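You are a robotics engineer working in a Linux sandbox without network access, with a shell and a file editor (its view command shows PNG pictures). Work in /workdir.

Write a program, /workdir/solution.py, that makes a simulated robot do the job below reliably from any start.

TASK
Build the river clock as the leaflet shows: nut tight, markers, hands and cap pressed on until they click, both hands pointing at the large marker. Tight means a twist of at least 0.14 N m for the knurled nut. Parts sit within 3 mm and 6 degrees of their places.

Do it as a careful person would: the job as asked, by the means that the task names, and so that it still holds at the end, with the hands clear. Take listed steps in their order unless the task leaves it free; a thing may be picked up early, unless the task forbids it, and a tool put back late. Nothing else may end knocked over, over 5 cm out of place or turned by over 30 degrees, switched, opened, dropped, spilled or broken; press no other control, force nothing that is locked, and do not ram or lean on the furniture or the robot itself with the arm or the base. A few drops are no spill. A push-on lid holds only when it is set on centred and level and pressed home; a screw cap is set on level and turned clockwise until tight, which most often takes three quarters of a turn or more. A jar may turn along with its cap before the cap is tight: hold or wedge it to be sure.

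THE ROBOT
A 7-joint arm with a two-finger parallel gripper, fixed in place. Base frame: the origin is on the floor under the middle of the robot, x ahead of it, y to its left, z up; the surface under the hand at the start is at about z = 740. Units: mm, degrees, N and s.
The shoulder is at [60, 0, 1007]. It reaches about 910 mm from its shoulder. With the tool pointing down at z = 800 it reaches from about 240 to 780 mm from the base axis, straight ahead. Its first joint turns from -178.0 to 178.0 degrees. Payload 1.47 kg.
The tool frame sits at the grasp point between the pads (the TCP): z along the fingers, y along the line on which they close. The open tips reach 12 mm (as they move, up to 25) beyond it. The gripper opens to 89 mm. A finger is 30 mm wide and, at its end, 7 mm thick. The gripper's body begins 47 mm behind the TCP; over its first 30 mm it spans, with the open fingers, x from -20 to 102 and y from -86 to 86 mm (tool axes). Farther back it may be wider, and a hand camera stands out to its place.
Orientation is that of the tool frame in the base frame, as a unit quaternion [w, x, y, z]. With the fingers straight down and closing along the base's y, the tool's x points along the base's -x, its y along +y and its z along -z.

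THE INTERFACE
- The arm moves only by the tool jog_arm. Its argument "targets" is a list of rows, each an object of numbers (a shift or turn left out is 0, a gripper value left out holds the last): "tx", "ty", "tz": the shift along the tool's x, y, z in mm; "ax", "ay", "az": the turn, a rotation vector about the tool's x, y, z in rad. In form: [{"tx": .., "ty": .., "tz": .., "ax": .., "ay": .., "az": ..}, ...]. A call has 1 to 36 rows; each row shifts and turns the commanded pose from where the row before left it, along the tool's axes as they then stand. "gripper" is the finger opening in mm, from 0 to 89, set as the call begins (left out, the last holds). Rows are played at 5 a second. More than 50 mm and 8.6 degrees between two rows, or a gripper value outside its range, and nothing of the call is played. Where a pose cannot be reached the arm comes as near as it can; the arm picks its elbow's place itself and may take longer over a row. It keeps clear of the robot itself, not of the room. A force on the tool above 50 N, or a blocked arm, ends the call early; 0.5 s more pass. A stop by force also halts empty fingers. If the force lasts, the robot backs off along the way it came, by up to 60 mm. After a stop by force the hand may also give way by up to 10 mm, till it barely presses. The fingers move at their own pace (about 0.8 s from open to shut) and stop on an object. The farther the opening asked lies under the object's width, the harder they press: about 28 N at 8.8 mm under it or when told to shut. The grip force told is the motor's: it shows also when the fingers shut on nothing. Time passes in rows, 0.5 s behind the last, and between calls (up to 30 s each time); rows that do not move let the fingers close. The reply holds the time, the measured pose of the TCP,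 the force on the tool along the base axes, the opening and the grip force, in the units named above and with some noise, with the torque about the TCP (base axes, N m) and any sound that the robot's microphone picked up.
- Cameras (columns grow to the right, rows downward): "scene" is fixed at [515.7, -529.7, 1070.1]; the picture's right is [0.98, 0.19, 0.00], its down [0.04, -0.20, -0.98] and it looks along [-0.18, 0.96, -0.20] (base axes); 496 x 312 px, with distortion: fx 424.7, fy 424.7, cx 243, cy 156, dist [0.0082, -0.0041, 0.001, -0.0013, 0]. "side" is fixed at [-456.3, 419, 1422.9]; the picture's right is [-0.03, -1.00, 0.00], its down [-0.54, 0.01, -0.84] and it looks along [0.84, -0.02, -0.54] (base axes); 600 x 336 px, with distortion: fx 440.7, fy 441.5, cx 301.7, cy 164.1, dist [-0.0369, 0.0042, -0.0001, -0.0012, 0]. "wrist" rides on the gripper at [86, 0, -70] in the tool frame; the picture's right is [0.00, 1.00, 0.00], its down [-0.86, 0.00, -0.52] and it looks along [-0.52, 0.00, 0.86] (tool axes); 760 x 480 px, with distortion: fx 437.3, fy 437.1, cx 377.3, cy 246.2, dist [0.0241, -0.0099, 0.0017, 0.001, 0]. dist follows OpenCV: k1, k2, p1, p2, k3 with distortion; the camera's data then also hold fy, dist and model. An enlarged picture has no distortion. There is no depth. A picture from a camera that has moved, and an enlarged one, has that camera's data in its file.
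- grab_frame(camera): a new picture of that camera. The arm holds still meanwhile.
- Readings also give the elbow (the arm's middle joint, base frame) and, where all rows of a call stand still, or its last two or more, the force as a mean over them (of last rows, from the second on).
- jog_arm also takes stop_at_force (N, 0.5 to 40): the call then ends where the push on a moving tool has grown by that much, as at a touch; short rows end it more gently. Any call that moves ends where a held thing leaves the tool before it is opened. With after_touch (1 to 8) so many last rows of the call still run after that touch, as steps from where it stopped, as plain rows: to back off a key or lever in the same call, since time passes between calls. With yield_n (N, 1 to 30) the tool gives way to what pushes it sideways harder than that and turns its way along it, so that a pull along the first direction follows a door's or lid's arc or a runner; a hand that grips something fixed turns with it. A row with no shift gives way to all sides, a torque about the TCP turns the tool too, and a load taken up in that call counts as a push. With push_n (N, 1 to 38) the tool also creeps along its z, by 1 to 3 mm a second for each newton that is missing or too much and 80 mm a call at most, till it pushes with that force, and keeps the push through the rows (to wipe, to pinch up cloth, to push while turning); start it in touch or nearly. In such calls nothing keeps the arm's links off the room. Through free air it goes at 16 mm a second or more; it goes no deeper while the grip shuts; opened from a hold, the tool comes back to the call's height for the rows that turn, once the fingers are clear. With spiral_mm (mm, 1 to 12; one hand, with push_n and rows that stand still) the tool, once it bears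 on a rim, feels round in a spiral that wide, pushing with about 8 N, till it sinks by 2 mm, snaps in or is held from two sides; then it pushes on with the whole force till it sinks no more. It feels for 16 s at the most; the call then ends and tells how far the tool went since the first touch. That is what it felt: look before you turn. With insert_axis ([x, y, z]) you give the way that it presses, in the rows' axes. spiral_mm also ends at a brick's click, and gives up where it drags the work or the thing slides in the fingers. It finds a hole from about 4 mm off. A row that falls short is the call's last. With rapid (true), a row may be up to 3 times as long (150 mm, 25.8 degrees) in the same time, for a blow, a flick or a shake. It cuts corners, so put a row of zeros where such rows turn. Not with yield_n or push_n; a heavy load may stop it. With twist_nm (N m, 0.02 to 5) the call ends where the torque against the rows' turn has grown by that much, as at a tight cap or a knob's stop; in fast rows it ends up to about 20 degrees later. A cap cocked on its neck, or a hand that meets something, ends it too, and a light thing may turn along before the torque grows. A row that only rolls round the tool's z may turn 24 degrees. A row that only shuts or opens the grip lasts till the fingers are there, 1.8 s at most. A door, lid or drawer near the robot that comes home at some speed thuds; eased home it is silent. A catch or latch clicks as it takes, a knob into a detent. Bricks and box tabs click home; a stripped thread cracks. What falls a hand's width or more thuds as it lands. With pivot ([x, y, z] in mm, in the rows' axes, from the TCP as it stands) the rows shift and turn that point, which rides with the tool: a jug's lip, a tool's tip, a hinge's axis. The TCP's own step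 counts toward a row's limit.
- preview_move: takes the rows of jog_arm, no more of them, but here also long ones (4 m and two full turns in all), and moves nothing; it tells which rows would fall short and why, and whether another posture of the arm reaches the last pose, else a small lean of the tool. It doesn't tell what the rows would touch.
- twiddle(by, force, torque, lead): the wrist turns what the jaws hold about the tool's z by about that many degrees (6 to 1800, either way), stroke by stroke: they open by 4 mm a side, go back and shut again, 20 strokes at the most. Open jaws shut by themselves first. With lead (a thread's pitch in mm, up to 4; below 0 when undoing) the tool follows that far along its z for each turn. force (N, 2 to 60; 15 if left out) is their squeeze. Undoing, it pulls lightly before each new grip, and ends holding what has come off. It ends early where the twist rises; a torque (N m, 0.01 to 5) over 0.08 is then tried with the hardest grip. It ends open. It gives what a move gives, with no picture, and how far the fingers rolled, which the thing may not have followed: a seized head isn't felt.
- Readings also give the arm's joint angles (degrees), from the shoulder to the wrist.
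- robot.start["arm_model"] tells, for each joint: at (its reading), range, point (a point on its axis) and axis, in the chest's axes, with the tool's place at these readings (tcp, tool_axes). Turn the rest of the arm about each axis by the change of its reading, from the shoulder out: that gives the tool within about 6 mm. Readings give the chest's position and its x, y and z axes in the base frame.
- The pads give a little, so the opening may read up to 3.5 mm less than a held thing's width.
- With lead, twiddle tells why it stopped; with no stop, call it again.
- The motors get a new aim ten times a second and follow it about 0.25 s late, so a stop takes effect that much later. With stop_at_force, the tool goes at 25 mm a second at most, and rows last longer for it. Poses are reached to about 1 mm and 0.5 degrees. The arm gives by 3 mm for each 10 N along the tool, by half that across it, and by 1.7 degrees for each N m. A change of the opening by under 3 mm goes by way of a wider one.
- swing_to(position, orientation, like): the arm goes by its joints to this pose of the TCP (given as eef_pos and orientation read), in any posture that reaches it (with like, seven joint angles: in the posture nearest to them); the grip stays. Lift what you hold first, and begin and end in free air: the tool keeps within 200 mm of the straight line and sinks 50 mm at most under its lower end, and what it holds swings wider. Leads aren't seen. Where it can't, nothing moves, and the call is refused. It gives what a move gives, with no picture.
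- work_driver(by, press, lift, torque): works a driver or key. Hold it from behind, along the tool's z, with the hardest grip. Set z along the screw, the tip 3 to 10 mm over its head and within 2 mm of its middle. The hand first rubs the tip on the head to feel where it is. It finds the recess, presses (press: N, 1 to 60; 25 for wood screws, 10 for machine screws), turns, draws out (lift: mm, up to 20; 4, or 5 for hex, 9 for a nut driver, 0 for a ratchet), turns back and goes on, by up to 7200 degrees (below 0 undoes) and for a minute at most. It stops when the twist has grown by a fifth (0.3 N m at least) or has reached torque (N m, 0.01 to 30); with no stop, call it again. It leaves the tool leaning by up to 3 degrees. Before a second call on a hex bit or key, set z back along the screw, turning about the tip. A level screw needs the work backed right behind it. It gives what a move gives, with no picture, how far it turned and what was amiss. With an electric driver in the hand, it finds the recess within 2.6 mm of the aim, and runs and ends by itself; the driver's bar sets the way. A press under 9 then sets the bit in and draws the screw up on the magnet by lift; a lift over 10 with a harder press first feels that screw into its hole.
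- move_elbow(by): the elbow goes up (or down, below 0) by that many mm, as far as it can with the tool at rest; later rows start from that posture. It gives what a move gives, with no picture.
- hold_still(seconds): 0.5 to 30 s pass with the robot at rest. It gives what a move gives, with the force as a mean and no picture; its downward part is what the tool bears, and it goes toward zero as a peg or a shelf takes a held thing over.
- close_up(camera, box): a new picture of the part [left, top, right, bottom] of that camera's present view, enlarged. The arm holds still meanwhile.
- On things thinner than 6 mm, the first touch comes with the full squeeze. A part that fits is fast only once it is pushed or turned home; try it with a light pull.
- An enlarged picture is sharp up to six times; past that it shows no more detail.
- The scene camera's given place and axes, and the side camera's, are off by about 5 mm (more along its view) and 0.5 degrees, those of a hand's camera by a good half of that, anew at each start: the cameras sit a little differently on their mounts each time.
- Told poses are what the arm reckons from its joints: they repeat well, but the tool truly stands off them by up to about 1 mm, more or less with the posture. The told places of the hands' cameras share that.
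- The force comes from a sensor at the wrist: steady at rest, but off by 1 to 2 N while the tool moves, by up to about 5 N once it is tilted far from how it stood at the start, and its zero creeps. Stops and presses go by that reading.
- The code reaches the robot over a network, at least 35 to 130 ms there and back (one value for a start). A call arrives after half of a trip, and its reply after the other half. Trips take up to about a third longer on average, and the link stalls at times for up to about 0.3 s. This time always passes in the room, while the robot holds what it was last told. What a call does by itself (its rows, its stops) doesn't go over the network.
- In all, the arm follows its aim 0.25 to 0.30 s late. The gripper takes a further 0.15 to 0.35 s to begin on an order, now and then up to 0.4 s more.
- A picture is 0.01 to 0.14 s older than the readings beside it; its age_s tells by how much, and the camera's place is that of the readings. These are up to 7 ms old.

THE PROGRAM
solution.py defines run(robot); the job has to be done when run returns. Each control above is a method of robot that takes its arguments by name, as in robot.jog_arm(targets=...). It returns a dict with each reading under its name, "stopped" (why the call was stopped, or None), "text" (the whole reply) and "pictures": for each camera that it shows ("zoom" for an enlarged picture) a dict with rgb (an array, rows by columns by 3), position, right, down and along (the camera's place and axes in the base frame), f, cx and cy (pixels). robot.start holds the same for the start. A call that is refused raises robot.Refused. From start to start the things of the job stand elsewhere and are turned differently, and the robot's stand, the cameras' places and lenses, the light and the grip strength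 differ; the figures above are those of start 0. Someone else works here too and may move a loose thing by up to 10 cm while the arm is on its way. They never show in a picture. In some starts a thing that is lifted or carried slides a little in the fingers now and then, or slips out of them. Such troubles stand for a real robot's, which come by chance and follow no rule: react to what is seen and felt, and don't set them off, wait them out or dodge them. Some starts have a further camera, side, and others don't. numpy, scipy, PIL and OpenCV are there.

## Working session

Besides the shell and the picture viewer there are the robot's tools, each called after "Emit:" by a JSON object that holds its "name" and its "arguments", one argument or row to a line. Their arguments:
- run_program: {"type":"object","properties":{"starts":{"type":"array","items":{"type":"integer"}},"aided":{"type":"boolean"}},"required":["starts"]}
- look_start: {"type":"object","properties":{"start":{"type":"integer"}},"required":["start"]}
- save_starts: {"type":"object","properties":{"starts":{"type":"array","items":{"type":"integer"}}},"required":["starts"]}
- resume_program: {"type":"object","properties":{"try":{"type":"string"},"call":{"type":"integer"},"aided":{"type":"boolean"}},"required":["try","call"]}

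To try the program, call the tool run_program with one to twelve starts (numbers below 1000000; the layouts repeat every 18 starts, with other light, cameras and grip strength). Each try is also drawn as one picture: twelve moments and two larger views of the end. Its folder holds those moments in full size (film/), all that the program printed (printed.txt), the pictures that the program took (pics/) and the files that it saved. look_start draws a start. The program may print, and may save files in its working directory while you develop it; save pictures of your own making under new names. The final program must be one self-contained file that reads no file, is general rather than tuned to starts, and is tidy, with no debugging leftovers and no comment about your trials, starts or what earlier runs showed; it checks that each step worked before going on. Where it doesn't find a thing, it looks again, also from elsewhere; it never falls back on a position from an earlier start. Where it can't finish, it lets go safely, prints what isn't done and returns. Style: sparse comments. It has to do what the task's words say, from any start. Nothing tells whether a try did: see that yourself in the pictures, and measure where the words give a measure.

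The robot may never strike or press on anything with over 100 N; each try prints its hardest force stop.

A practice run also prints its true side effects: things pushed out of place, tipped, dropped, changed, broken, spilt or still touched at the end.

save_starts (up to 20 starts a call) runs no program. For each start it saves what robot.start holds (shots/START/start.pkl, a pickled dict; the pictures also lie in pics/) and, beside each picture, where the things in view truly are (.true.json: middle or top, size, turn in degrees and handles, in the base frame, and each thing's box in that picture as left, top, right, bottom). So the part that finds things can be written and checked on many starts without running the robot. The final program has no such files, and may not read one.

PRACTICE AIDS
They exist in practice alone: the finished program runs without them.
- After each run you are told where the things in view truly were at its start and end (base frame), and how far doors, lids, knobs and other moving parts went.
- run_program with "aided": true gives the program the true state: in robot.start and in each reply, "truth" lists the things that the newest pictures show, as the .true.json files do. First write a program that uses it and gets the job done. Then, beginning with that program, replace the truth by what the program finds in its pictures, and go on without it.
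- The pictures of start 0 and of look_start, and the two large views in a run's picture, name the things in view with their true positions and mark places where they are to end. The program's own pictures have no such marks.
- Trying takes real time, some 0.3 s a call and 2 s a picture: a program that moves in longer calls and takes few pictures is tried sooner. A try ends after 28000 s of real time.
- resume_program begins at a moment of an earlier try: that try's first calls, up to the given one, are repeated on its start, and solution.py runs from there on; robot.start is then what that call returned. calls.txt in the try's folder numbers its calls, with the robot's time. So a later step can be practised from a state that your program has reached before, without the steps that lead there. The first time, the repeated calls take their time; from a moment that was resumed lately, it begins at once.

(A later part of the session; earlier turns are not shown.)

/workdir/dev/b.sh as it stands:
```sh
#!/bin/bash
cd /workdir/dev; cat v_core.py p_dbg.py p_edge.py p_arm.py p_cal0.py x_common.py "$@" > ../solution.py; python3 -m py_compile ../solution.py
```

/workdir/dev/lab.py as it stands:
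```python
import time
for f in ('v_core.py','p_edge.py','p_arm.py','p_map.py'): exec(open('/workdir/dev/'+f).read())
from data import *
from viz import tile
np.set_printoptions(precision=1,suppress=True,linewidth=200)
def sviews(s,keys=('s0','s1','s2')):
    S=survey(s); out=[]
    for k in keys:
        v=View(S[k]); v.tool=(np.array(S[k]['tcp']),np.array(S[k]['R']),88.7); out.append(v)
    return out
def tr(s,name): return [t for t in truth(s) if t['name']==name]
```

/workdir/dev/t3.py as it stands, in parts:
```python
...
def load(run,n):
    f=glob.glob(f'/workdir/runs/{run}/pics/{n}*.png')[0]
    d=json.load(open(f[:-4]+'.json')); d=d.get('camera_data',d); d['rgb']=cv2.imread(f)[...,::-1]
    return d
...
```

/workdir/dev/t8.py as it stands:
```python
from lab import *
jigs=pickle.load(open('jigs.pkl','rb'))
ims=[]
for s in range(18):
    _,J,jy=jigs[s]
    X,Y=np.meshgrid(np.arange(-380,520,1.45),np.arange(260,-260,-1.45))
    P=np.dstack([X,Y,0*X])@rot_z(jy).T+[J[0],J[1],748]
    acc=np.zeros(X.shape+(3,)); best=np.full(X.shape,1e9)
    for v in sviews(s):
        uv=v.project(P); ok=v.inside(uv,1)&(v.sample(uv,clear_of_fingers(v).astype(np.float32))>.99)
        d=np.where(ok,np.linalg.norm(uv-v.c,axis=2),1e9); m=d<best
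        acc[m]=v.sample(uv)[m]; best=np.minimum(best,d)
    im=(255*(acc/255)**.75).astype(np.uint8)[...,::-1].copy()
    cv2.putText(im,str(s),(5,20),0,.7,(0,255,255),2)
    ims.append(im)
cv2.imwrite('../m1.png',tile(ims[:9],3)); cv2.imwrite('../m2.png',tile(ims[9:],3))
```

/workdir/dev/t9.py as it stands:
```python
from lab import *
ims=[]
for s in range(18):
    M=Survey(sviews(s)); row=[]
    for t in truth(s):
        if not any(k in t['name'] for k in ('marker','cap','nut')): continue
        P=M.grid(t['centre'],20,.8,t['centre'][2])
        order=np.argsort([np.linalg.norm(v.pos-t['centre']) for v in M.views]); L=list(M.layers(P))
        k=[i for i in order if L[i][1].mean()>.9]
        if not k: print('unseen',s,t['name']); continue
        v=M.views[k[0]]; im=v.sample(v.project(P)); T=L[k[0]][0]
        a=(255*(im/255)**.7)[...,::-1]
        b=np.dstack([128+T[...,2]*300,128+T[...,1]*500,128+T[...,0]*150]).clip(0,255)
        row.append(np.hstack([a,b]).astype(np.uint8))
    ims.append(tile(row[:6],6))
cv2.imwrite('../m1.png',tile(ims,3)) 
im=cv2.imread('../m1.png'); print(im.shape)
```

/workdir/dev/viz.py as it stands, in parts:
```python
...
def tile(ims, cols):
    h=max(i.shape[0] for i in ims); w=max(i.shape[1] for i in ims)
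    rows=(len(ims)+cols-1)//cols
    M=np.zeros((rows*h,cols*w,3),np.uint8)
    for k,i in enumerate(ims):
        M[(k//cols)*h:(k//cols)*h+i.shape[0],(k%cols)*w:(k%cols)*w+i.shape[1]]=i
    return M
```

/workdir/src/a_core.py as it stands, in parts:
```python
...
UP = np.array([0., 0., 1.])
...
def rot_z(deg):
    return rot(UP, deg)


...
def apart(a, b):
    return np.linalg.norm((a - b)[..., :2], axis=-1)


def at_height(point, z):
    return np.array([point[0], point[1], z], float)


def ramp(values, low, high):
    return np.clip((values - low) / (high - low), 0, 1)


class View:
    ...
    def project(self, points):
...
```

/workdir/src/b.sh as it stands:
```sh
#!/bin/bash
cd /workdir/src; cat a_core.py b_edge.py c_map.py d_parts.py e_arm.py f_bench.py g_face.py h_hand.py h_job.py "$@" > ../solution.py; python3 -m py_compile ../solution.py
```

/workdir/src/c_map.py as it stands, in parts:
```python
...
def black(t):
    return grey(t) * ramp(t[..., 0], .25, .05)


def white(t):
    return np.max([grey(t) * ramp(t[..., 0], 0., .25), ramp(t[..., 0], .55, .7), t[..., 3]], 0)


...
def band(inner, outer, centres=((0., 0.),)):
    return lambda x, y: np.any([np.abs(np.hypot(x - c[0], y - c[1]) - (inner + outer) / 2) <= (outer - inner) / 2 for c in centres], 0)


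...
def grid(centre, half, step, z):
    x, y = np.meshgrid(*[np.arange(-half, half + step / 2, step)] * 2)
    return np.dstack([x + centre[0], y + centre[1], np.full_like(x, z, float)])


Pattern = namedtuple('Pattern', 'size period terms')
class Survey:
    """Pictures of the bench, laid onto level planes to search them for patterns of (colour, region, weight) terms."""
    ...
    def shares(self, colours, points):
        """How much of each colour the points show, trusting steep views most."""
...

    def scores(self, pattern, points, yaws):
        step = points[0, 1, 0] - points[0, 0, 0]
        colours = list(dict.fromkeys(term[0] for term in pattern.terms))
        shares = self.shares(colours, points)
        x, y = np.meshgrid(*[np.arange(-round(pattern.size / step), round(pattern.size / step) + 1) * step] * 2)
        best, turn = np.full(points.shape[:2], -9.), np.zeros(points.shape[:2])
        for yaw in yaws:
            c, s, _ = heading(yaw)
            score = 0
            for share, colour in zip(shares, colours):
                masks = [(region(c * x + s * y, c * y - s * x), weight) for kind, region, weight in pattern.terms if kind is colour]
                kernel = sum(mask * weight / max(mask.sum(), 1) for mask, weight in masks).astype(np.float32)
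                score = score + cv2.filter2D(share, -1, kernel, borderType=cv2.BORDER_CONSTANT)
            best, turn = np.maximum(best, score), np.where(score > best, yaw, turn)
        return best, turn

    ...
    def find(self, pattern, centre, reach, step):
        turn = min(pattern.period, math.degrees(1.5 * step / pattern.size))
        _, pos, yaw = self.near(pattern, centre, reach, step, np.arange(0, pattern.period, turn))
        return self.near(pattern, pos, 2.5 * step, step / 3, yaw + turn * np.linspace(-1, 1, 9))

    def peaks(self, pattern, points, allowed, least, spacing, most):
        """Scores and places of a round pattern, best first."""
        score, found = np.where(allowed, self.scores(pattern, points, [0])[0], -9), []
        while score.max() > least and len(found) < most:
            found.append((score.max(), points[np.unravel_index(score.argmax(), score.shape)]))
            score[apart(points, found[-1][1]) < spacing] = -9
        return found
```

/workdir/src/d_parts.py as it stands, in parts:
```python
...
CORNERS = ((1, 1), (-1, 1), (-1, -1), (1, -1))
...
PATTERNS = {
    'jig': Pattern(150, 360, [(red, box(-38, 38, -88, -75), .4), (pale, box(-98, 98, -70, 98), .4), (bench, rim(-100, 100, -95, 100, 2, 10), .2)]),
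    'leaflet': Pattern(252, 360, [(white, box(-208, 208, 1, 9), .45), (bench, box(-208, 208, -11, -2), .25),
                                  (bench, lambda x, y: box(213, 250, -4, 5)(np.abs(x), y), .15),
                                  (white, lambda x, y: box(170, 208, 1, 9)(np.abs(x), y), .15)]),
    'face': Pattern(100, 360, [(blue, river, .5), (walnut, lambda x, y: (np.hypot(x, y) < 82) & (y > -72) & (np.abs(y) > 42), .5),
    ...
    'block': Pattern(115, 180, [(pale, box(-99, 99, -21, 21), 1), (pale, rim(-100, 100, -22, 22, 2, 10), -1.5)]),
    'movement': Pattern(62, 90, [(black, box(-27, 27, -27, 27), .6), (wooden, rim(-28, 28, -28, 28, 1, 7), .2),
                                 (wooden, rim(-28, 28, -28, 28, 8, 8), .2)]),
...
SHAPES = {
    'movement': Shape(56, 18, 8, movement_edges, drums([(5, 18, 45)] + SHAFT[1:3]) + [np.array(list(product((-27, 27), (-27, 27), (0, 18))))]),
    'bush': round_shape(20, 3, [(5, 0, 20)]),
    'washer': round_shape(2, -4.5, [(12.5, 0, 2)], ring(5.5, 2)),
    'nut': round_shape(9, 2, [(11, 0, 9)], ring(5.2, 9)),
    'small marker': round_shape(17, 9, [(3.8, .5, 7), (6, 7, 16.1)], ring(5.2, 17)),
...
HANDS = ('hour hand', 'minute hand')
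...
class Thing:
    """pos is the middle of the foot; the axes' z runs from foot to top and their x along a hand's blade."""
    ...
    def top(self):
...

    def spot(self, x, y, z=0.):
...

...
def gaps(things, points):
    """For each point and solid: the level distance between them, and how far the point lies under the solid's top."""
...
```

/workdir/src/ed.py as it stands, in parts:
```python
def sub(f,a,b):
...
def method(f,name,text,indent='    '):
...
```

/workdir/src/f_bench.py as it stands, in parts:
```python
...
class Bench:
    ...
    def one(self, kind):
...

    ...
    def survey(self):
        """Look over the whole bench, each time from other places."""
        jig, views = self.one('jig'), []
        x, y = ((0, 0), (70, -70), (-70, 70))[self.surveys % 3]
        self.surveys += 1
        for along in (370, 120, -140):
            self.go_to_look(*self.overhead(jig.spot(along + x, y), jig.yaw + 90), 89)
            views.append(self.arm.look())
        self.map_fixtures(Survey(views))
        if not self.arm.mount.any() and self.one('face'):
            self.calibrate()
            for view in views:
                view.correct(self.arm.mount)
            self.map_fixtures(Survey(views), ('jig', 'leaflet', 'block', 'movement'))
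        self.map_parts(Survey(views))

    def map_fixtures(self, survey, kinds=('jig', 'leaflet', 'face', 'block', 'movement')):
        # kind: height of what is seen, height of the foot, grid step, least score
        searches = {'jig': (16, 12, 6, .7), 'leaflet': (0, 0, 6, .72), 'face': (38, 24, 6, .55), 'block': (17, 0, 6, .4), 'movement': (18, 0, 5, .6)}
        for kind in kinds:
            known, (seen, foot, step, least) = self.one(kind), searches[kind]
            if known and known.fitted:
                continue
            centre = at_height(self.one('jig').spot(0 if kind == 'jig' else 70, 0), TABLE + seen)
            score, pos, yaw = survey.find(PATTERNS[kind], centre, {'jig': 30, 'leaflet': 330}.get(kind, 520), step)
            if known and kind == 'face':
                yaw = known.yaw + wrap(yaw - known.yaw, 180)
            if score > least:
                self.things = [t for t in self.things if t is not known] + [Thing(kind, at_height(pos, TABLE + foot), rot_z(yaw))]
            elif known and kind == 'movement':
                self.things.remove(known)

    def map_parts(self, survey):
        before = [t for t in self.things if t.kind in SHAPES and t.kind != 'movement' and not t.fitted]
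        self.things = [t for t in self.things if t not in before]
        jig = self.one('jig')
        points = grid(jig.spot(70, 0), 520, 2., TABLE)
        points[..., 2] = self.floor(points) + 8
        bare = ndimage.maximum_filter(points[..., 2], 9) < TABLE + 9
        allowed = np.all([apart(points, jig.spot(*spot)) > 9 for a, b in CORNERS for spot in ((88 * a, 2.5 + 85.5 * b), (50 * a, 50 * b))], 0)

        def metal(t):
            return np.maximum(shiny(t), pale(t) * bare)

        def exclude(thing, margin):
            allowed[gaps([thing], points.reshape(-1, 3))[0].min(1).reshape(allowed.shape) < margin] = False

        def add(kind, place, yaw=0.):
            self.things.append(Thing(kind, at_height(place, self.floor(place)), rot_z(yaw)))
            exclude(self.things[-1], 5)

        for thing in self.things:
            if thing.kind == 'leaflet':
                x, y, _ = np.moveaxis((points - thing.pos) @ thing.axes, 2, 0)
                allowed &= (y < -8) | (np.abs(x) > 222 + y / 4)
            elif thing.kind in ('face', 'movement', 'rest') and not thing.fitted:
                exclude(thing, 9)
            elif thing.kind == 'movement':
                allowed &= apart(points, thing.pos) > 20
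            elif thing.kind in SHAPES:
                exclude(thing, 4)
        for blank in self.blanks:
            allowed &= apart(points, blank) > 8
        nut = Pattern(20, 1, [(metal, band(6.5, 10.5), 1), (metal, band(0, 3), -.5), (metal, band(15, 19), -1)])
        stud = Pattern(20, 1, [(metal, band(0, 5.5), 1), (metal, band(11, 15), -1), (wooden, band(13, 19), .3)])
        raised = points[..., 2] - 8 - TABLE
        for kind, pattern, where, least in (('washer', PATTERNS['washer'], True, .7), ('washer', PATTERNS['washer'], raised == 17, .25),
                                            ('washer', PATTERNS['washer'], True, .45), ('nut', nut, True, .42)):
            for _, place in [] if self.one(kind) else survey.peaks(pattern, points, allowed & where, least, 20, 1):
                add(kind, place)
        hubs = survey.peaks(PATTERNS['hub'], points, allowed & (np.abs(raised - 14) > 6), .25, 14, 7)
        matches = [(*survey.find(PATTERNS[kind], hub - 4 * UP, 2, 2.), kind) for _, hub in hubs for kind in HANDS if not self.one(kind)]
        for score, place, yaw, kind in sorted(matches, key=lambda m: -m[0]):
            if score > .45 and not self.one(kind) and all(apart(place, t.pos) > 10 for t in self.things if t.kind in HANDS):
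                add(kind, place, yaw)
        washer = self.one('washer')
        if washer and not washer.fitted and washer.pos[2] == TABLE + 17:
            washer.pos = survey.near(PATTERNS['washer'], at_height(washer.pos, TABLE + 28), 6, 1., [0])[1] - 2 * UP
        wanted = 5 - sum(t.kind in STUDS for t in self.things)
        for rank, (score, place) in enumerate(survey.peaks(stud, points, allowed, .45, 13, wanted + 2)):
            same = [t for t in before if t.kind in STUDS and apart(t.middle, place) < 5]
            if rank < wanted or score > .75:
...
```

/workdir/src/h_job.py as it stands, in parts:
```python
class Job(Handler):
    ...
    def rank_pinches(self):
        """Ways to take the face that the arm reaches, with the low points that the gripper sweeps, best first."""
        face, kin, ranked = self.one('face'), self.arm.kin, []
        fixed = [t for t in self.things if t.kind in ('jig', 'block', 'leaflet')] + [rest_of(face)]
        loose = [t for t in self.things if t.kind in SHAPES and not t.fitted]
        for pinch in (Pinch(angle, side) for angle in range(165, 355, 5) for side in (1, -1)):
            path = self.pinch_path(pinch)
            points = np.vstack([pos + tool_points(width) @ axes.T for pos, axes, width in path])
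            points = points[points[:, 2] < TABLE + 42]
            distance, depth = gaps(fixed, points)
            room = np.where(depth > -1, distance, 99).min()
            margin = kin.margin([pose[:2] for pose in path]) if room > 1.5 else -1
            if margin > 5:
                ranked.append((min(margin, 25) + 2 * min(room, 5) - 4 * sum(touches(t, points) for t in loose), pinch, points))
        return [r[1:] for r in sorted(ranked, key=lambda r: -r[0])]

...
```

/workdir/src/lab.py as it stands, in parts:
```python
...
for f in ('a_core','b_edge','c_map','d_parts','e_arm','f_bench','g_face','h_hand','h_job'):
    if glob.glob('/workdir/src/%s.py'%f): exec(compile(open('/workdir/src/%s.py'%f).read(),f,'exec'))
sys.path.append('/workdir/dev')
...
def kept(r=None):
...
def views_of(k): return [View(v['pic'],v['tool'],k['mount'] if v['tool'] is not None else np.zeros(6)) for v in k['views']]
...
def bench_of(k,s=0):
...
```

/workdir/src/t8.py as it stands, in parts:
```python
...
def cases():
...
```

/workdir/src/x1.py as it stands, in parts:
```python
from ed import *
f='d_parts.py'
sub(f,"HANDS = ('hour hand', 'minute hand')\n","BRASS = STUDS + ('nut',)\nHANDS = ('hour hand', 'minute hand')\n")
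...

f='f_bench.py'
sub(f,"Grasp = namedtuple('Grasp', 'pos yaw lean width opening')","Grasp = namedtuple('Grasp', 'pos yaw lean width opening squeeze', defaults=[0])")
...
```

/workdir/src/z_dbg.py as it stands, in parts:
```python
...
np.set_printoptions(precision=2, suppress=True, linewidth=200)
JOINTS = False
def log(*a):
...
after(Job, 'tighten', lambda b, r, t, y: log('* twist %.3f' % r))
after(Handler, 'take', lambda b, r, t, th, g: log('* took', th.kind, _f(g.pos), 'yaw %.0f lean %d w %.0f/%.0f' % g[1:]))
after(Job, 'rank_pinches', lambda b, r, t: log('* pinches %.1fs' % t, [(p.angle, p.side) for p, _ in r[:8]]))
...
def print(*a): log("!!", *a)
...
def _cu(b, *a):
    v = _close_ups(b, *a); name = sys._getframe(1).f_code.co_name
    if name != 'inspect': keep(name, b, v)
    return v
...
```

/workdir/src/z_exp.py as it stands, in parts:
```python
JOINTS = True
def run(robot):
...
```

View /workdir/m1.png

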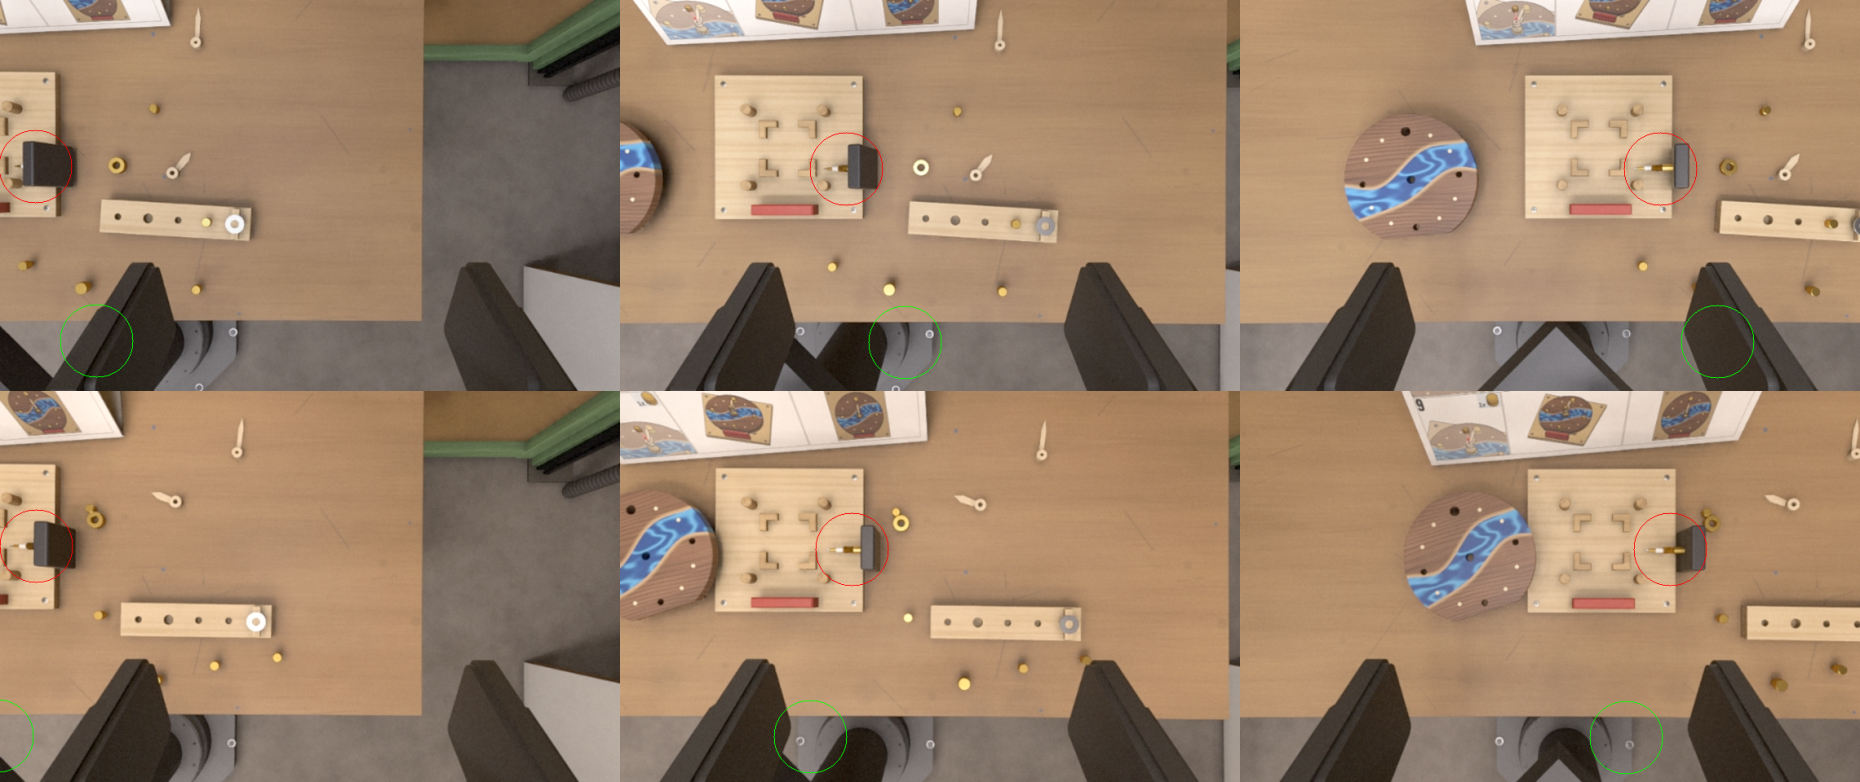

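```bash
cd /workdir/src; cat t8.py; cat > t26.py <<'EOF'
from t8 import *
from multiprocessing import Pool
jigs=pickle.load(open('../dev/jigs.pkl','rb'))
P=Pattern(62, 1, [(black, band(0, 9), .2), (black, band(9, 26), .3), (wooden, band(48, 62), .5)])
def check(case):
    name,V,T=case; s=int(name.split('start')[-1].split(':')[0])%18; cv2.setNumThreads(1)
    jig=Thing('jig',at_height(jigs[s][1],752),rot_z(jigs[s][2])); S=Survey(V)
    pts=grid(jig.spot(70,0),580,5,758)
    t=[t for t in T if t['name']=='clock movement']
    pk=S.peaks(P,pts,apart(pts,jig.spot(70,0))<520,0,70,2)
    return name+' tilt %s '%(t and t[0]['tilt'])+' '.join('%.2f d%.0f'%(sc,apart(p,np.array(t[0]['centre'])) if t else -1) for sc,p in pk)
if __name__=='__main__':
    C=list(cases())
    for r,ii in (('035_start1',(0,4,6)),('035_start11',(0,4,6)),('035_start17',(0,4)),('034_start148',(0,))):
        K=kept(r)
        if r=='034_start148': ii=[i for i,k in enumerate(K) if k['name']=='survey'][:4]
        C+=[(r+':%d'%i,views_of(K[i]),K[i]['truth'] or []) for i in ii]
    for l in Pool(2).imap(check,C): print(l,flush=True)
EOF
python3 t26.py
```

```text
from lab import *
np.set_printoptions(precision=2)
def cases():
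    for s in range(18): yield str(s), sviews(s), old_truth(s)
    for r in ('022_start0','023_start9','023_start14','023_start15','023_start16','023_start22'):
        k=[k for k in kept(r) if k['name']=='survey'][0]; yield r, views_of(k), old_truth(int(r[9:])%18)
if __name__=='__main__':
  for name,V,T in cases():
    S=Survey(V); B=[t for t in T if t['name']=='drilled block'][0]
    P=np.array(B['centre'],float); P[2]=757
    R=rot_z(B['yaw']+(90 if B['size'][1]>B['size'][0] else 0))
    g=grid((0,0),1,.1,0)
    inn=P+(g*[95,18,0])@R.T; out=np.vstack([P+(g*[100,5,0]+[0,y,0])@R.T for y in (-40,40)])
    cs=[lambda t:t[...,0],lambda t:t[...,1],lambda t:t[...,2]]
    print(name,'block',np.array([np.median(x) for x in S.shares(cs,inn)]),'beside',np.array([np.percentile(x,70) for x in S.shares(cs,out)]))
0 tilt 0 0.86 d6 0.70 d190
1 tilt 0 0.85 d15 0.50 d142
2 tilt 0 0.90 d11 0.62 d571
3 tilt 0 0.91 d10 0.69 d525
4 tilt 0 0.91 d10 0.67 d487
5 tilt 0 0.88 d11 0.59 d316
6 tilt 0 0.88 d9 0.53 d224
7 tilt 0 0.93 d11 0.59 d400
8 tilt 0 0.90 d10 0.50 d378
9 tilt 0 0.92 d14 0.50 d146
10 tilt 0 0.89 d12 0.68 d221
11 tilt 0 0.88 d8 0.60 d453
12 tilt 0 0.90 d9 0.61 d268
13 tilt 0 0.92 d14 0.69 d555
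14 tilt 0 0.89 d6 0.50 d343
15 tilt 0 0.79 d9 0.51 d313
16 tilt 0 0.89 d11 0.66 d646
17 tilt 0 0.70 d9 0.50 d375
022_start0 tilt 0 0.91 d10 0.62 d465
023_start9 tilt 0 0.91 d14 0.57 d735
023_start14 tilt 0 0.91 d11 0.58 d409
023_start15 tilt 0 0.90 d13 0.57 d346
023_start16 tilt 0 0.88 d14 0.61 d654
023_start22 tilt 0 0.90 d10 0.64 d362
035_start1:0 tilt 0 0.92 d13 0.51 d167
035_start1:4 tilt 106 0.72 d246 0.65 d369
035_start1:6 tilt 106 0.68 d23 0.50 d202
035_start11:0 tilt 0 0.88 d10 0.56 d212
035_start11:4 tilt 90 0.70 d249 0.69 d258
035_start11:6 tilt 90 0.58 d31 0.50 d289
035_start17:0 tilt 0 0.68 d11 0.50 d363
035_start17:4 tilt 9 0.90 d5 0.67 d314
034_start148:0 tilt 0 0.90 d12 0.60 d345
034_start148:4 tilt 15 0.88 d13 0.66 d357
034_start148:6 tilt 15 0.87 d12 0.50 d112
034_start148:8 tilt 15 0.87 d12 0.62 d256
```

```bash
cd /workdir/src; python3 - <<'EOF'
from ed import *
sub('d_parts.py',"""    'movement': Pattern(62, 90,""","""    'dark': Pattern(62, 1, [(black, band(0, 8), .4), (black, band(8, 24), .4), (wooden, band(45, 62), .2)]),
    'movement': Pattern(62, 90,""")
sub('f_bench.py',"""self.map_fixtures(Survey(views), ('jig', 'leaflet', 'block', 'movement'))""","""self.map_fixtures(Survey(views), ('jig', 'leaflet', 'block'))""")
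sub('f_bench.py',"""kinds=('jig', 'leaflet', 'face', 'block', 'movement')):""","""kinds=('jig', 'leaflet', 'face', 'block')):""")
sub('f_bench.py',""", 'block': (17, 0, 6, .4), 'movement': (18, 0, 5, .6)}""",""", 'block': (17, 0, 6, .4)}""")
sub('f_bench.py',"""            elif known and kind == 'movement':
                self.things.remove(known)
""","")
sub('f_bench.py',"""t.kind in SHAPES and t.kind != 'movement' and not t.fitted]
        self.things = [t for t in self.things if t not in before]""","""t.kind in SHAPES and not t.fitted]
        self.things = [t for t in self.things if t not in before]""")
sub('f_bench.py',"""        allowed = np.all([apart(points, jig.spot(*spot)) > 9 for a, b in CORNERS for spot in ((88 * a, 2.5 + 85.5 * b), (50 * a, 50 * b))], 0)
""","""        top = survey.bench_top(points)
        allowed = top & np.all([apart(points, jig.spot(*spot)) > 9 for a, b in CORNERS for spot in ((88 * a, 2.5 + 85.5 * b), (50 * a, 50 * b))], 0)
""")
sub('f_bench.py',"""            exclude(self.things[-1], 5)
""","""            exclude(self.things[-1], 9 if kind == 'movement' else 5)
""")
sub('f_bench.py',"""thing.kind in ('face', 'movement', 'rest') and not thing.fitted:""","""thing.kind in ('face', 'rest') and not thing.fitted:""")
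sub('f_bench.py',"""        nut = Pattern(20, 1,""","""        for _, place in [] if self.one('movement') else survey.peaks(PATTERNS['dark'], points, allowed & ndimage.minimum_filter(top, 15), .45, 20, 1):
            score, square, yaw = survey.find(PATTERNS['movement'], place + 10 * UP, 24, 4.)
            add('movement', square if score > .6 else place, yaw)
        nut = Pattern(20, 1,""")
sub('c_map.py',"""    def scores(self, pattern, points, yaws):""","""    def bench_top(self, points):
        \"\"\"Which points of a grid lie within the outline of the largest wooden area.\"\"\"
        areas = ndimage.label(ndimage.minimum_filter(self.shares([wooden], points)[0] > .4, 3))[0]
        cells = np.argwhere(areas == np.bincount(areas[areas > 0], minlength=1).argmax())[:, ::-1].astype(np.int32)
        return cv2.fillConvexPoly(np.zeros(areas.shape, np.uint8), cv2.convexHull(cells), 1) > 0

    def scores(self, pattern, points, yaws):""")
EOF
cat > t26.py <<'EOF'
from t8 import *
from multiprocessing import Pool
jigs=pickle.load(open('../dev/jigs.pkl','rb'))
def check(case):
    name,V,T=case; s=int(name.split('start')[-1].split(':')[0])%18; cv2.setNumThreads(1)
    jig=Thing('jig',at_height(jigs[s][1],752),rot_z(jigs[s][2])); S=Survey(V)
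    pts=grid(jig.spot(70,0),520,2,748); top=S.bench_top(pts)
    t=[t for t in T if t['name']=='clock movement']
    pk=S.peaks(PATTERNS['dark'],pts,ndimage.minimum_filter(top,15),0,70,2)
    dist=ndimage.distance_transform_edt(top)*2
    m=min(dist[np.unravel_index(apart(pts,np.array(x['centre'])).argmin(),top.shape)] for x in T if x['name']!='leaflet')
    return name+' tilt %s margin %.0f '%(t and t[0]['tilt'],m)+' '.join('%.2f d%.0f'%(sc,apart(p,np.array(t[0]['centre'])) if t else -1) for sc,p in pk)
if __name__=='__main__':
    C=list(cases())
    for r,ii in (('035_start1',(0,4,6)),('035_start11',(0,4,6)),('035_start17',(0,4)),('034_start148',(0,))):
        K=kept(r)
        if r=='034_start148': ii=[i for i,k in enumerate(K) if k['name']=='survey'][:4]
        C+=[(r+':%d'%i,views_of(K[i]),K[i]['truth'] or []) for i in ii]
    for l in Pool(2).imap(check,C): print(l,flush=True)
EOF
python3 t26.py
```

```text
0 tilt 0 margin 31 0.88 d9 0.43 d312
1 tilt 0 margin 21 0.88 d11 0.28 d443
2 tilt 0 margin 65 0.91 d10 0.38 d367
3 tilt 0 margin 52 0.91 d9 0.30 d644
4 tilt 0 margin 31 0.92 d7 0.26 d259
5 tilt 0 margin 23 0.90 d12 0.31 d295
6 tilt 0 margin 16 0.88 d10 0.33 d103
7 tilt 0 margin 27 0.91 d10 0.36 d458
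8 tilt 0 margin 51 0.90 d11 0.41 d349
9 tilt 0 margin 14 0.91 d12 0.33 d297
10 tilt 0 margin 33 0.89 d11 0.30 d399
11 tilt 0 margin 45 0.88 d10 0.39 d573
12 tilt 0 margin 44 0.89 d9 0.35 d463
13 tilt 0 margin 58 0.91 d11 0.43 d665
14 tilt 0 margin 25 0.90 d7 0.31 d139
15 tilt 0 margin 47 0.86 d11 0.41 d733
16 tilt 0 margin 0 0.89 d13 0.28 d82
17 tilt 0 margin 54 0.82 d5 0.33 d392
022_start0 tilt 0 margin 28 0.91 d12 0.46 d471
023_start9 tilt 0 margin 35 0.90 d11 0.38 d544
023_start14 tilt 0 margin 41 0.90 d9 0.30 d134
023_start15 tilt 0 margin 69 0.89 d9 0.46 d733
023_start16 tilt 0 margin 74 0.90 d10 0.37 d428
023_start22 tilt 0 margin 28 0.90 d8 0.33 d344
035_start1:0 tilt 0 margin 38 0.90 d11 0.30 d435
035_start1:4 tilt 106 margin 38 0.44 d8 0.31 d284
035_start1:6 tilt 106 margin 0 0.67 d26 0.30 d233
035_start11:0 tilt 0 margin 44 0.88 d12 0.33 d573
035_start11:4 tilt 90 margin 45 0.46 d17 0.44 d308
035_start11:6 tilt 90 margin 0 0.43 d31 0.28 d170
035_start17:0 tilt 0 margin 71 0.81 d9 0.37 d399
035_start17:4 tilt 9 margin 130 0.91 d7 0.48 d207
034_start148:0 tilt 0 margin 28 0.90 d10 0.36 d115
034_start148:4 tilt 15 margin 28 0.87 d11 0.32 d347
034_start148:6 tilt 15 margin 20 0.86 d12 0.36 d211
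034_start148:8 tilt 15 margin 27 0.85 d13 0.37 d215
```

```bash
cd /workdir/src; python3 - <<'EOF'
from t8 import *
jigs=pickle.load(open('../dev/jigs.pkl','rb'))
ims=[]
for r,i in (('035_start1',4),('035_start11',4),('035_start11',6),('035_start17',4),('022_start0',0),('023_start15',0)):
    k=[k for k in kept(r)][i] if r[:3]=='035' else [k for k in kept(r) if k['name']=='survey'][0]; V=views_of(k); s=int(r[9:])%18
    jig=Thing('jig',at_height(jigs[s][1],752),rot_z(jigs[s][2])); S=Survey(V)
    pts=grid(jig.spot(70,0),520,2,748); top=S.bench_top(pts)
    a,b=S.shares([black,lambda t:ramp(t[...,0],-.3,-.6)],pts)
    im=np.dstack([top*90,b*255,a*255]).astype(np.uint8); ims.append(im)
cv2.imwrite('/workdir/m1.png',tile(ims,3))
EOF
```

```text
(no output)
```

View /workdir/m1.png

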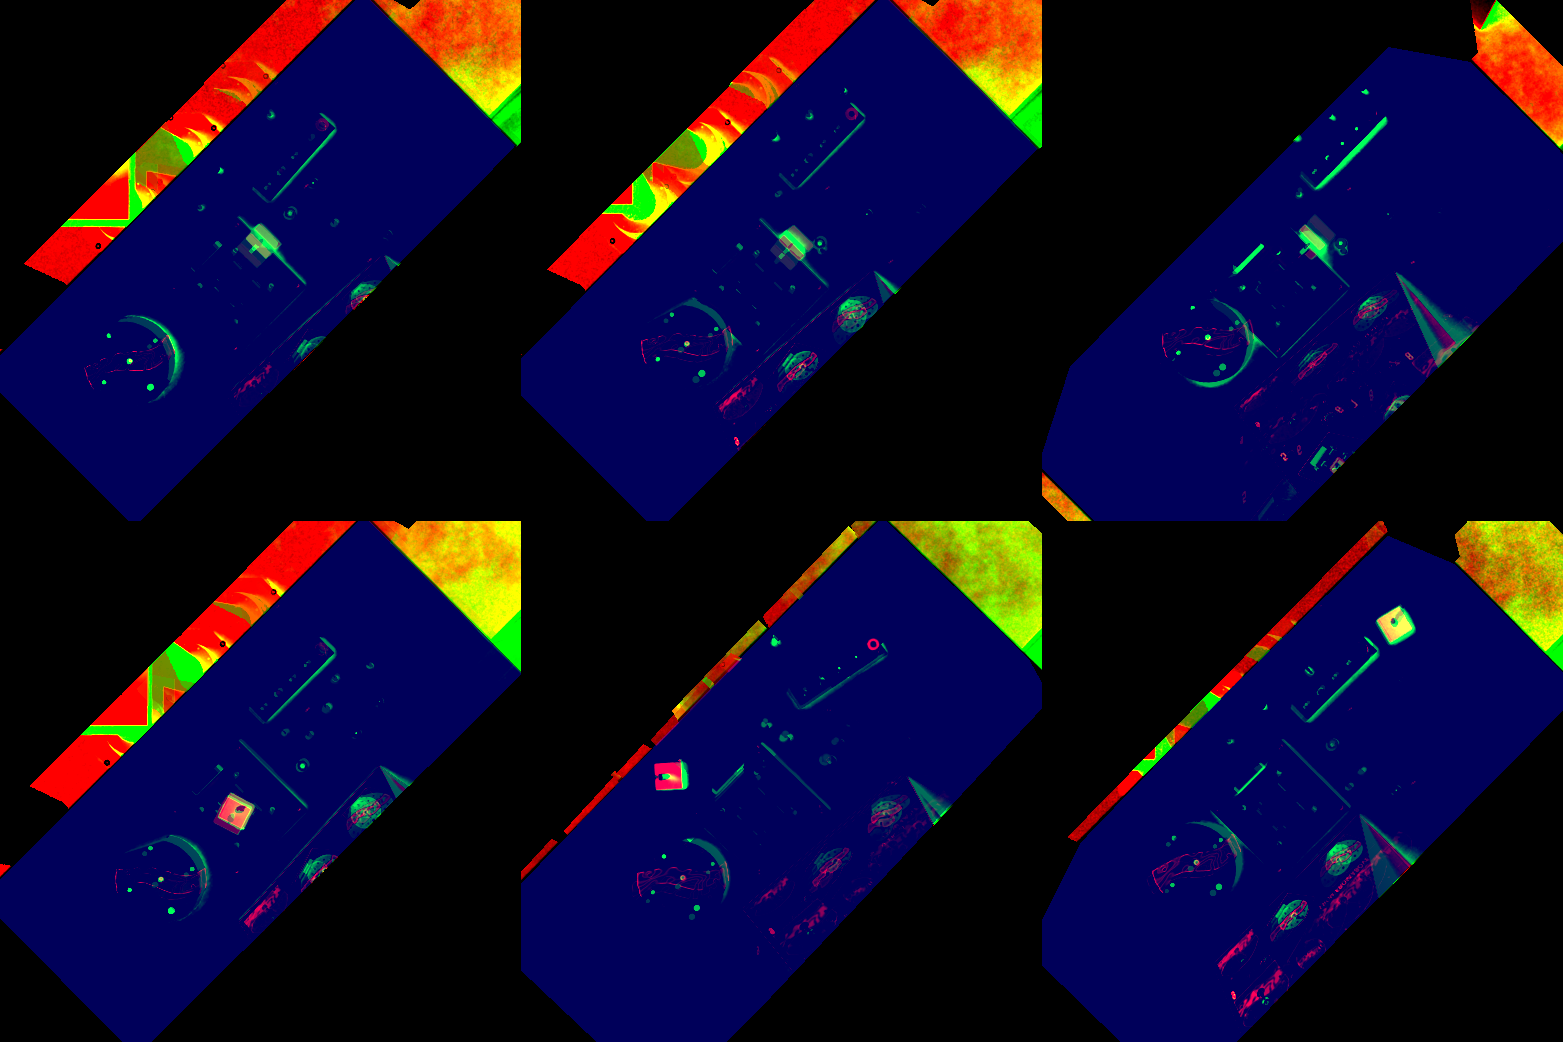

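```bash
cd /workdir/src; python3 - <<'EOF'
from ed import *
sub('c_map.py',"""def white(t):""","""def dark(t):
    return np.maximum(black(t), ramp(t[..., 0], -.3, -.6))


def white(t):""")
sub('d_parts.py',"""[(black, band(0, 8), .4), (black, band(8, 24), .4), (wooden, band(45, 62), .2)]""","""[(dark, band(0, 8), .4), (dark, band(8, 24), .4), (wooden, band(45, 62), .2)]""")
sub('f_bench.py',"""        allowed = top & np.all([apart(points, jig.spot(*spot)) > 9 for a, b in CORNERS for spot in ((88 * a, 2.5 + 85.5 * b), (50 * a, 50 * b))], 0)
""","""        screws_and_posts = [jig.spot(*spot) for a, b in CORNERS for spot in ((88 * a, 2.5 + 85.5 * b), (50 * a, 50 * b))]
        allowed = ndimage.maximum_filter(top, 11) & np.all([apart(points, spot) > 9 for spot in screws_and_posts], 0)
""")
sub('f_bench.py',"""ndimage.minimum_filter(top, 15), .45, 20, 1)""","""ndimage.minimum_filter(top, 15), .55, 20, 1)""")
EOF
sed -i 's/^        out.append(.mv.*$/        pass/' t25.py
python3 t9.py 0 ; timeout 550 python3 t25.py 035_start1 035_start11 2>&1 | cut -c1-330
```

```text
level | 0.0 | 0 | 1 | 2 | 3 | 4 noleaf | 5 | 6 | 7 | 8 | 9 | 10 | 11 | 12 | 13 | 14 | 15 | 16 noleaf | 17 | _start0 F:stud MISS small hour marker | _start9 | start14 | start15 F:stud | start16 | start22 | start21 F:stud F:stud MISS large hour marker
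6
035_start1 0  || move,wash,nut,hour,minu,stud,stud,stud,stud,stud
035_start1 4 TILT clock movement [416.0, 274.0, 762.0] 106 -> [('movement', 25)] || move,wash,nut,hour,minu,stud,stud,stud,stud,stud,stud
035_start1 6 TILT clock movement [416.0, 274.0, 762.0] 106 -> [('movement', 27), ('stud', 10)] || move,wash,nut,hour,minu,stud,stud,stud,stud,stud
035_start11 0  || move,wash,nut,hour,minu,stud,stud,stud,stud,stud
035_start11 4 TILT clock movement [467.0, 314.0, 768.0] 90 -> [('movement', 29)] || move,wash,nut,hour,minu,stud,stud,stud,stud,stud
035_start11 6 TILT clock movement [467.0, 314.0, 768.0] 90 -> [('movement', 24)] || move,wash,nut,hour,minu,stud,stud,stud,stud,stud
```

```bash
cd /workdir/src; ls ../bak1 | head -20; sed 's#/workdir/src/%s.py#/workdir/bak1/%s.py#g' lab.py > /tmp/lab.py; cp t8.py t9.py /tmp/; cd /tmp; sed -i "s#'../dev/jigs.pkl'#'/workdir/dev/jigs.pkl'#" t9.py; python3 t9.py 0; cd /workdir/src; grep -h -E "DROPPED|tilted|!!|STEP" ../runs/035_start148/log.txt | uniq | cut -c1-150 | head -60
```

```text
a_core.py
b_edge.py
c_map.py
d_parts.py
e_arm.py
f_bench.py
g_face.py
h_hand.py
h_job.py
level | 0.0 | 0 F:stud MISS small hour marker | 1 | 2 | 3 | 4 noleaf | 5 | 6 | 7 | 8 | 9 | 10 | 11 | 12 | 13 | 14 | 15 | 16 noleaf | 17 | _start0 F:stud MISS small hour marker | _start9 | start14 | start15 F:stud | start16 | start22 | start21 F:stud F:stud MISS large hour marker
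* DROPPED movement 5 9
!! movement: dropped
* tilted clock movement [545.0, 375.0, 791.0] 11 [752.0, 829.0]
* STEP OK movement
* STEP OK face
* DROPPED washer 15 17
!! washer: dropped
* tilted washer [554.0, 386.0, 794.0] 39 [786.0, 803.0]
!! washer: no washer could be found and taken
* tilted washer [554.0, 386.0, 794.0] 39 [786.0, 803.0]
!! washer: no washer could be found and taken
* STEP FAILED washer the washer could not be fitted
* tilted washer [554.0, 386.0, 794.0] 39 [786.0, 803.0]
* DROPPED nut 10 17
!! nut: dropped
* tilted washer [554.0, 386.0, 794.0] 39 [786.0, 803.0]
* STEP OK nut
* DROPPED marker at 3 2 13
!! marker at 3: dropped
* STEP OK marker at 3
* DROPPED marker at 6 2 13
!! marker at 6: dropped
* STEP OK marker at 6
* DROPPED marker at 9 16 20
!! marker at 9: dropped
!! marker at 9: no small marker could be found and taken
* STEP FAILED marker at 9 the marker at 9 could not be fitted
* DROPPED marker at 12 8 13
!! marker at 12: dropped
* STEP OK marker at 12
* DROPPED hour hand 6 15
!! hour hand: dropped
* tilted hour hand [647.0, 264.0, 746.0] 90 [736.0, 757.0]
!! hour hand: no hour hand could be found and taken
* tilted hour hand [647.0, 264.0, 746.0] 90 [736.0, 757.0]
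!! hour hand: no hour hand could be found and taken
* STEP FAILED hour hand the hour hand could not be fitted
* DROPPED minute hand 5 10
!! minute hand: dropped
* tilted hour hand [647.0, 264.0, 746.0] 90 [736.0, 757.0]
!! minute hand: no minute hand could be found and taken
* tilted hour hand [647.0, 264.0, 746.0] 90 [736.0, 757.0]
!! minute hand: no minute hand could be found and taken
* STEP FAILED minute hand the minute hand could not be fitted
* DROPPED cap 9 11
!! cap: dropped
* tilted hour hand [640.0, 262.0, 746.0] 90 [736.0, 757.0]
!! cap: no cap could be found and taken
* tilted hour hand [640.0, 262.0, 746.0] 90 [736.0, 757.0]
!! cap: no cap could be found and taken
* STEP FAILED cap the cap could not be fitted
!! The clock is built.
```

```bash
cd /workdir/src; python3 - <<'EOF'
from t22 import *
K=kept('035_start148')
idx=[i for i,k in enumerate(K) if k['name']=='survey' and any(t['name']=='hour hand' and t['tilt']>60 for t in k['truth'] or [])]
print(idx)
ims=[]
for i in idx[:3]:
    k=K[i]; V=views_of(k); b=bench_of(k); b.blanks=[]; S=Survey(V)
    c=np.array([647,264,746.])
    b.map_parts(S)
    print([(t.kind,t.pos[:2].round()) for t in b.things if not t.fitted and t.kind in SHAPES])
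    print('hub',S.find(PATTERNS['hub'],c,25,2.),'hand',S.find(PATTERNS['hour hand'],c,25,2.))
    print([(t['name'],t['centre'],t['yaw'],t['tilt']) for t in k['truth'] if 'hand' in t['name']])
    for v in V:
        u=v.project(c).astype(int); p=cv2.getRectSubPix(v.rgb.astype(np.uint8),(120,90),tuple(map(float,u)))
        ims.append(cv2.resize(p[...,::-1],(480,360)))
cv2.imwrite('/workdir/m1.png',tile(ims,3))
EOF
```

```text
[100, 103, 105, 107, 109, 111, 112, 115, 117, 119, 121, 123, 129, 132, 134, 136, 137, 139, 140, 143, 145, 147, 148, 150, 154, 157, 158, 160, 162, 163, 164, 167, 168, 170, 172, 173]
[('minute hand', array([809., 220.])), ('hour hand', array([985., 397.])), ('cap', array([673., 267.])), ('stud', array([659., 259.]))]
hub (0.47184157371520996, array([657.7, 258. , 746. ]), -1.0) hand (0.591087818145752, array([656.3, 257.3, 746. ]), 155.35970983355014)
[('hour hand', [647.0, 264.0, 746.0], -26.0, 90), ('minute hand', [826.0, 233.0, 744.0], -53.0, 0)]
[('washer', array([431., 159.])), ('minute hand', array([809., 221.])), ('hour hand', array([834., 240.])), ('cap', array([673., 267.])), ('stud', array([659., 259.]))]
hub (0.5313152074813843, array([658.3, 259.3, 746. ]), -1.0) hand (0.6337155103683472, array([657., 258., 746.]), 156.18609126883499)
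[('hour hand', [647.0, 264.0, 746.0], -26.0, 90), ('minute hand', [826.0, 233.0, 744.0], -53.0, 0)]
[('washer', array([491., 429.])), ('minute hand', array([809., 221.])), ('hour hand', array([833., 241.])), ('cap', array([673., 267.])), ('stud', array([659., 259.]))]
hub (0.5659384727478027, array([659., 260., 746.]), -1.0) hand (0.6636055111885071, array([657.7, 259.3, 746. ]), 159.49161700997436)
[('hour hand', [647.0, 264.0, 746.0], -26.0, 90), ('minute hand', [826.0, 233.0, 744.0], -53.0, 0)]
```

View /workdir/m1.png

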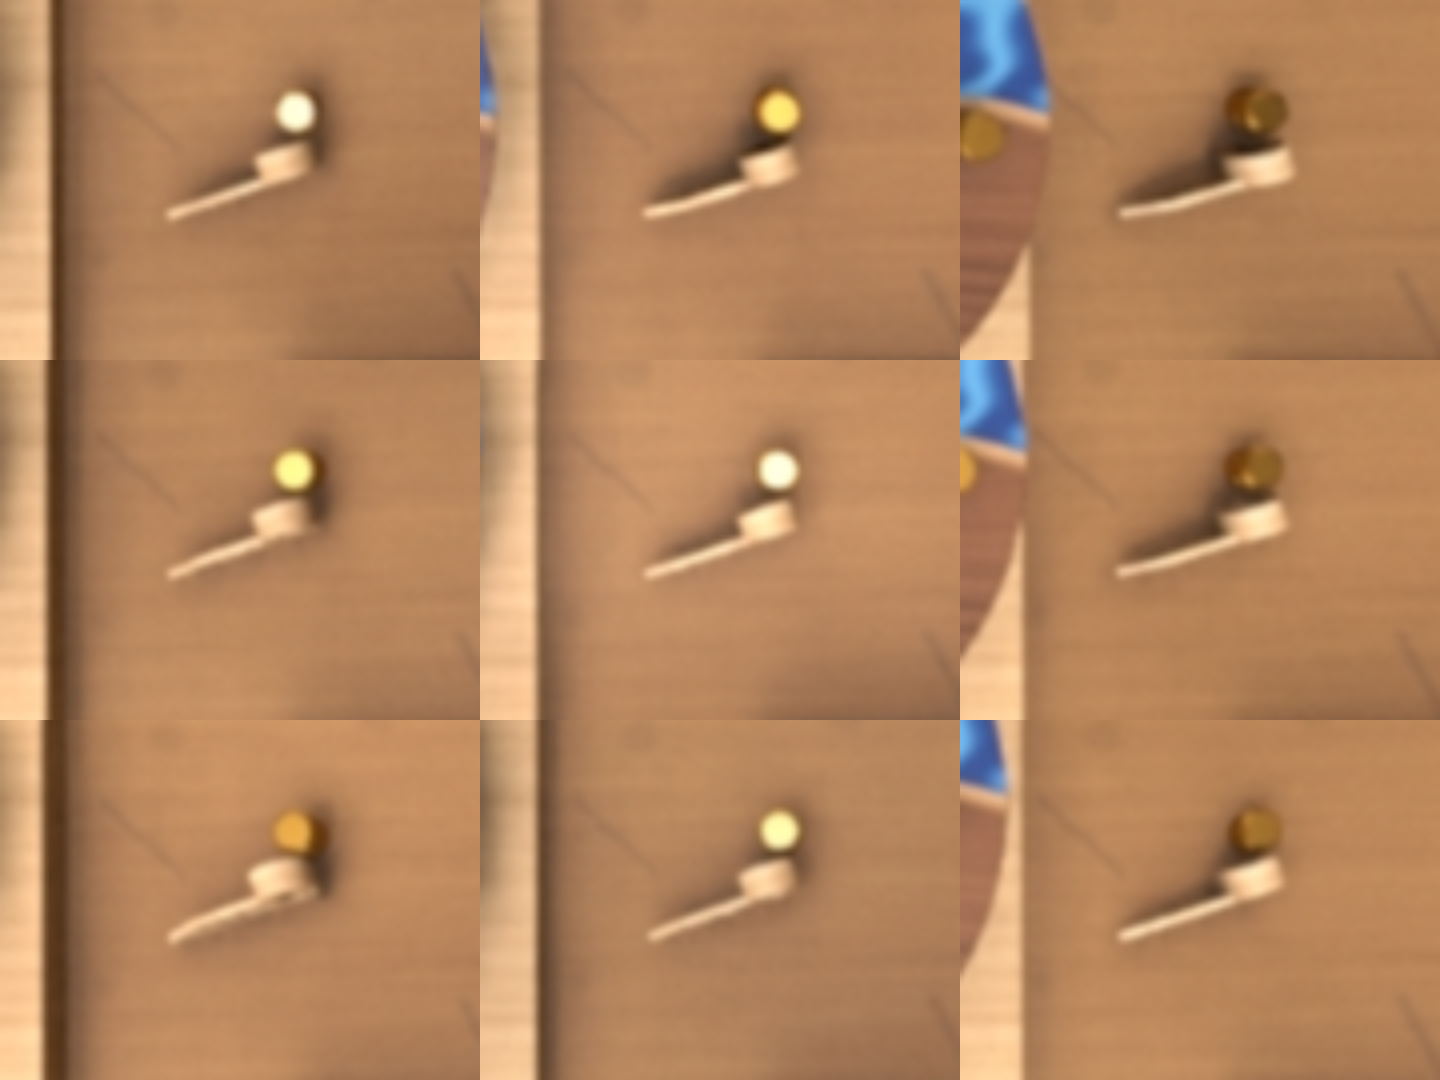

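```bash
cd /workdir/src; python3 - <<'EOF'
from ed import *
sub('f_bench.py',"""all(apart(place, t.pos) > 10 for t in self.things if t.kind in HANDS):""","""all(gaps([t], place[None])[0].min() > 4 for t in self.things if t.kind in HANDS):""")
sub('z_dbg.py',"if name != 'inspect'","if name != 'look_closely'")
sub('z_dbg.py',"JOINTS = False","JOINTS = True")
sub('z_dbg.py',"""'yaw %.0f lean %d w %.0f/%.0f' % g[1:]""","""'yaw %.0f lean %d w %.0f/%.0f' % g[1:5]""")
EOF
python3 - <<'EOF'
import sys; sys.path.insert(0,'/workdir/src')
import os; os.chdir('/workdir/src')
from t22 import *
K=kept('035_start148')
for i in (100,103,105,129):
    k=K[i]; V=views_of(k); b=bench_of(k); b.blanks=[]; S=Survey(V)
    b.map_parts(S)
    print([(t.kind,t.pos[:2].round()) for t in b.things if not t.fitted and t.kind in SHAPES])
EOF
./b.sh z_dbg.py
```

```text
[('minute hand', array([809., 220.])), ('hour hand', array([985., 397.])), ('cap', array([673., 267.])), ('stud', array([659., 259.]))]
[('washer', array([431., 159.])), ('minute hand', array([809., 221.])), ('hour hand', array([656., 258.])), ('cap', array([673., 267.])), ('stud', array([497., 439.]))]
[('washer', array([491., 429.])), ('minute hand', array([809., 221.])), ('hour hand', array([657., 259.])), ('cap', array([673., 267.])), ('stud', array([509., 417.]))]
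[('minute hand', array([539., 342.])), ('hour hand', array([989., 398.])), ('cap', array([673., 267.])), ('stud', array([659., 259.]))]
```

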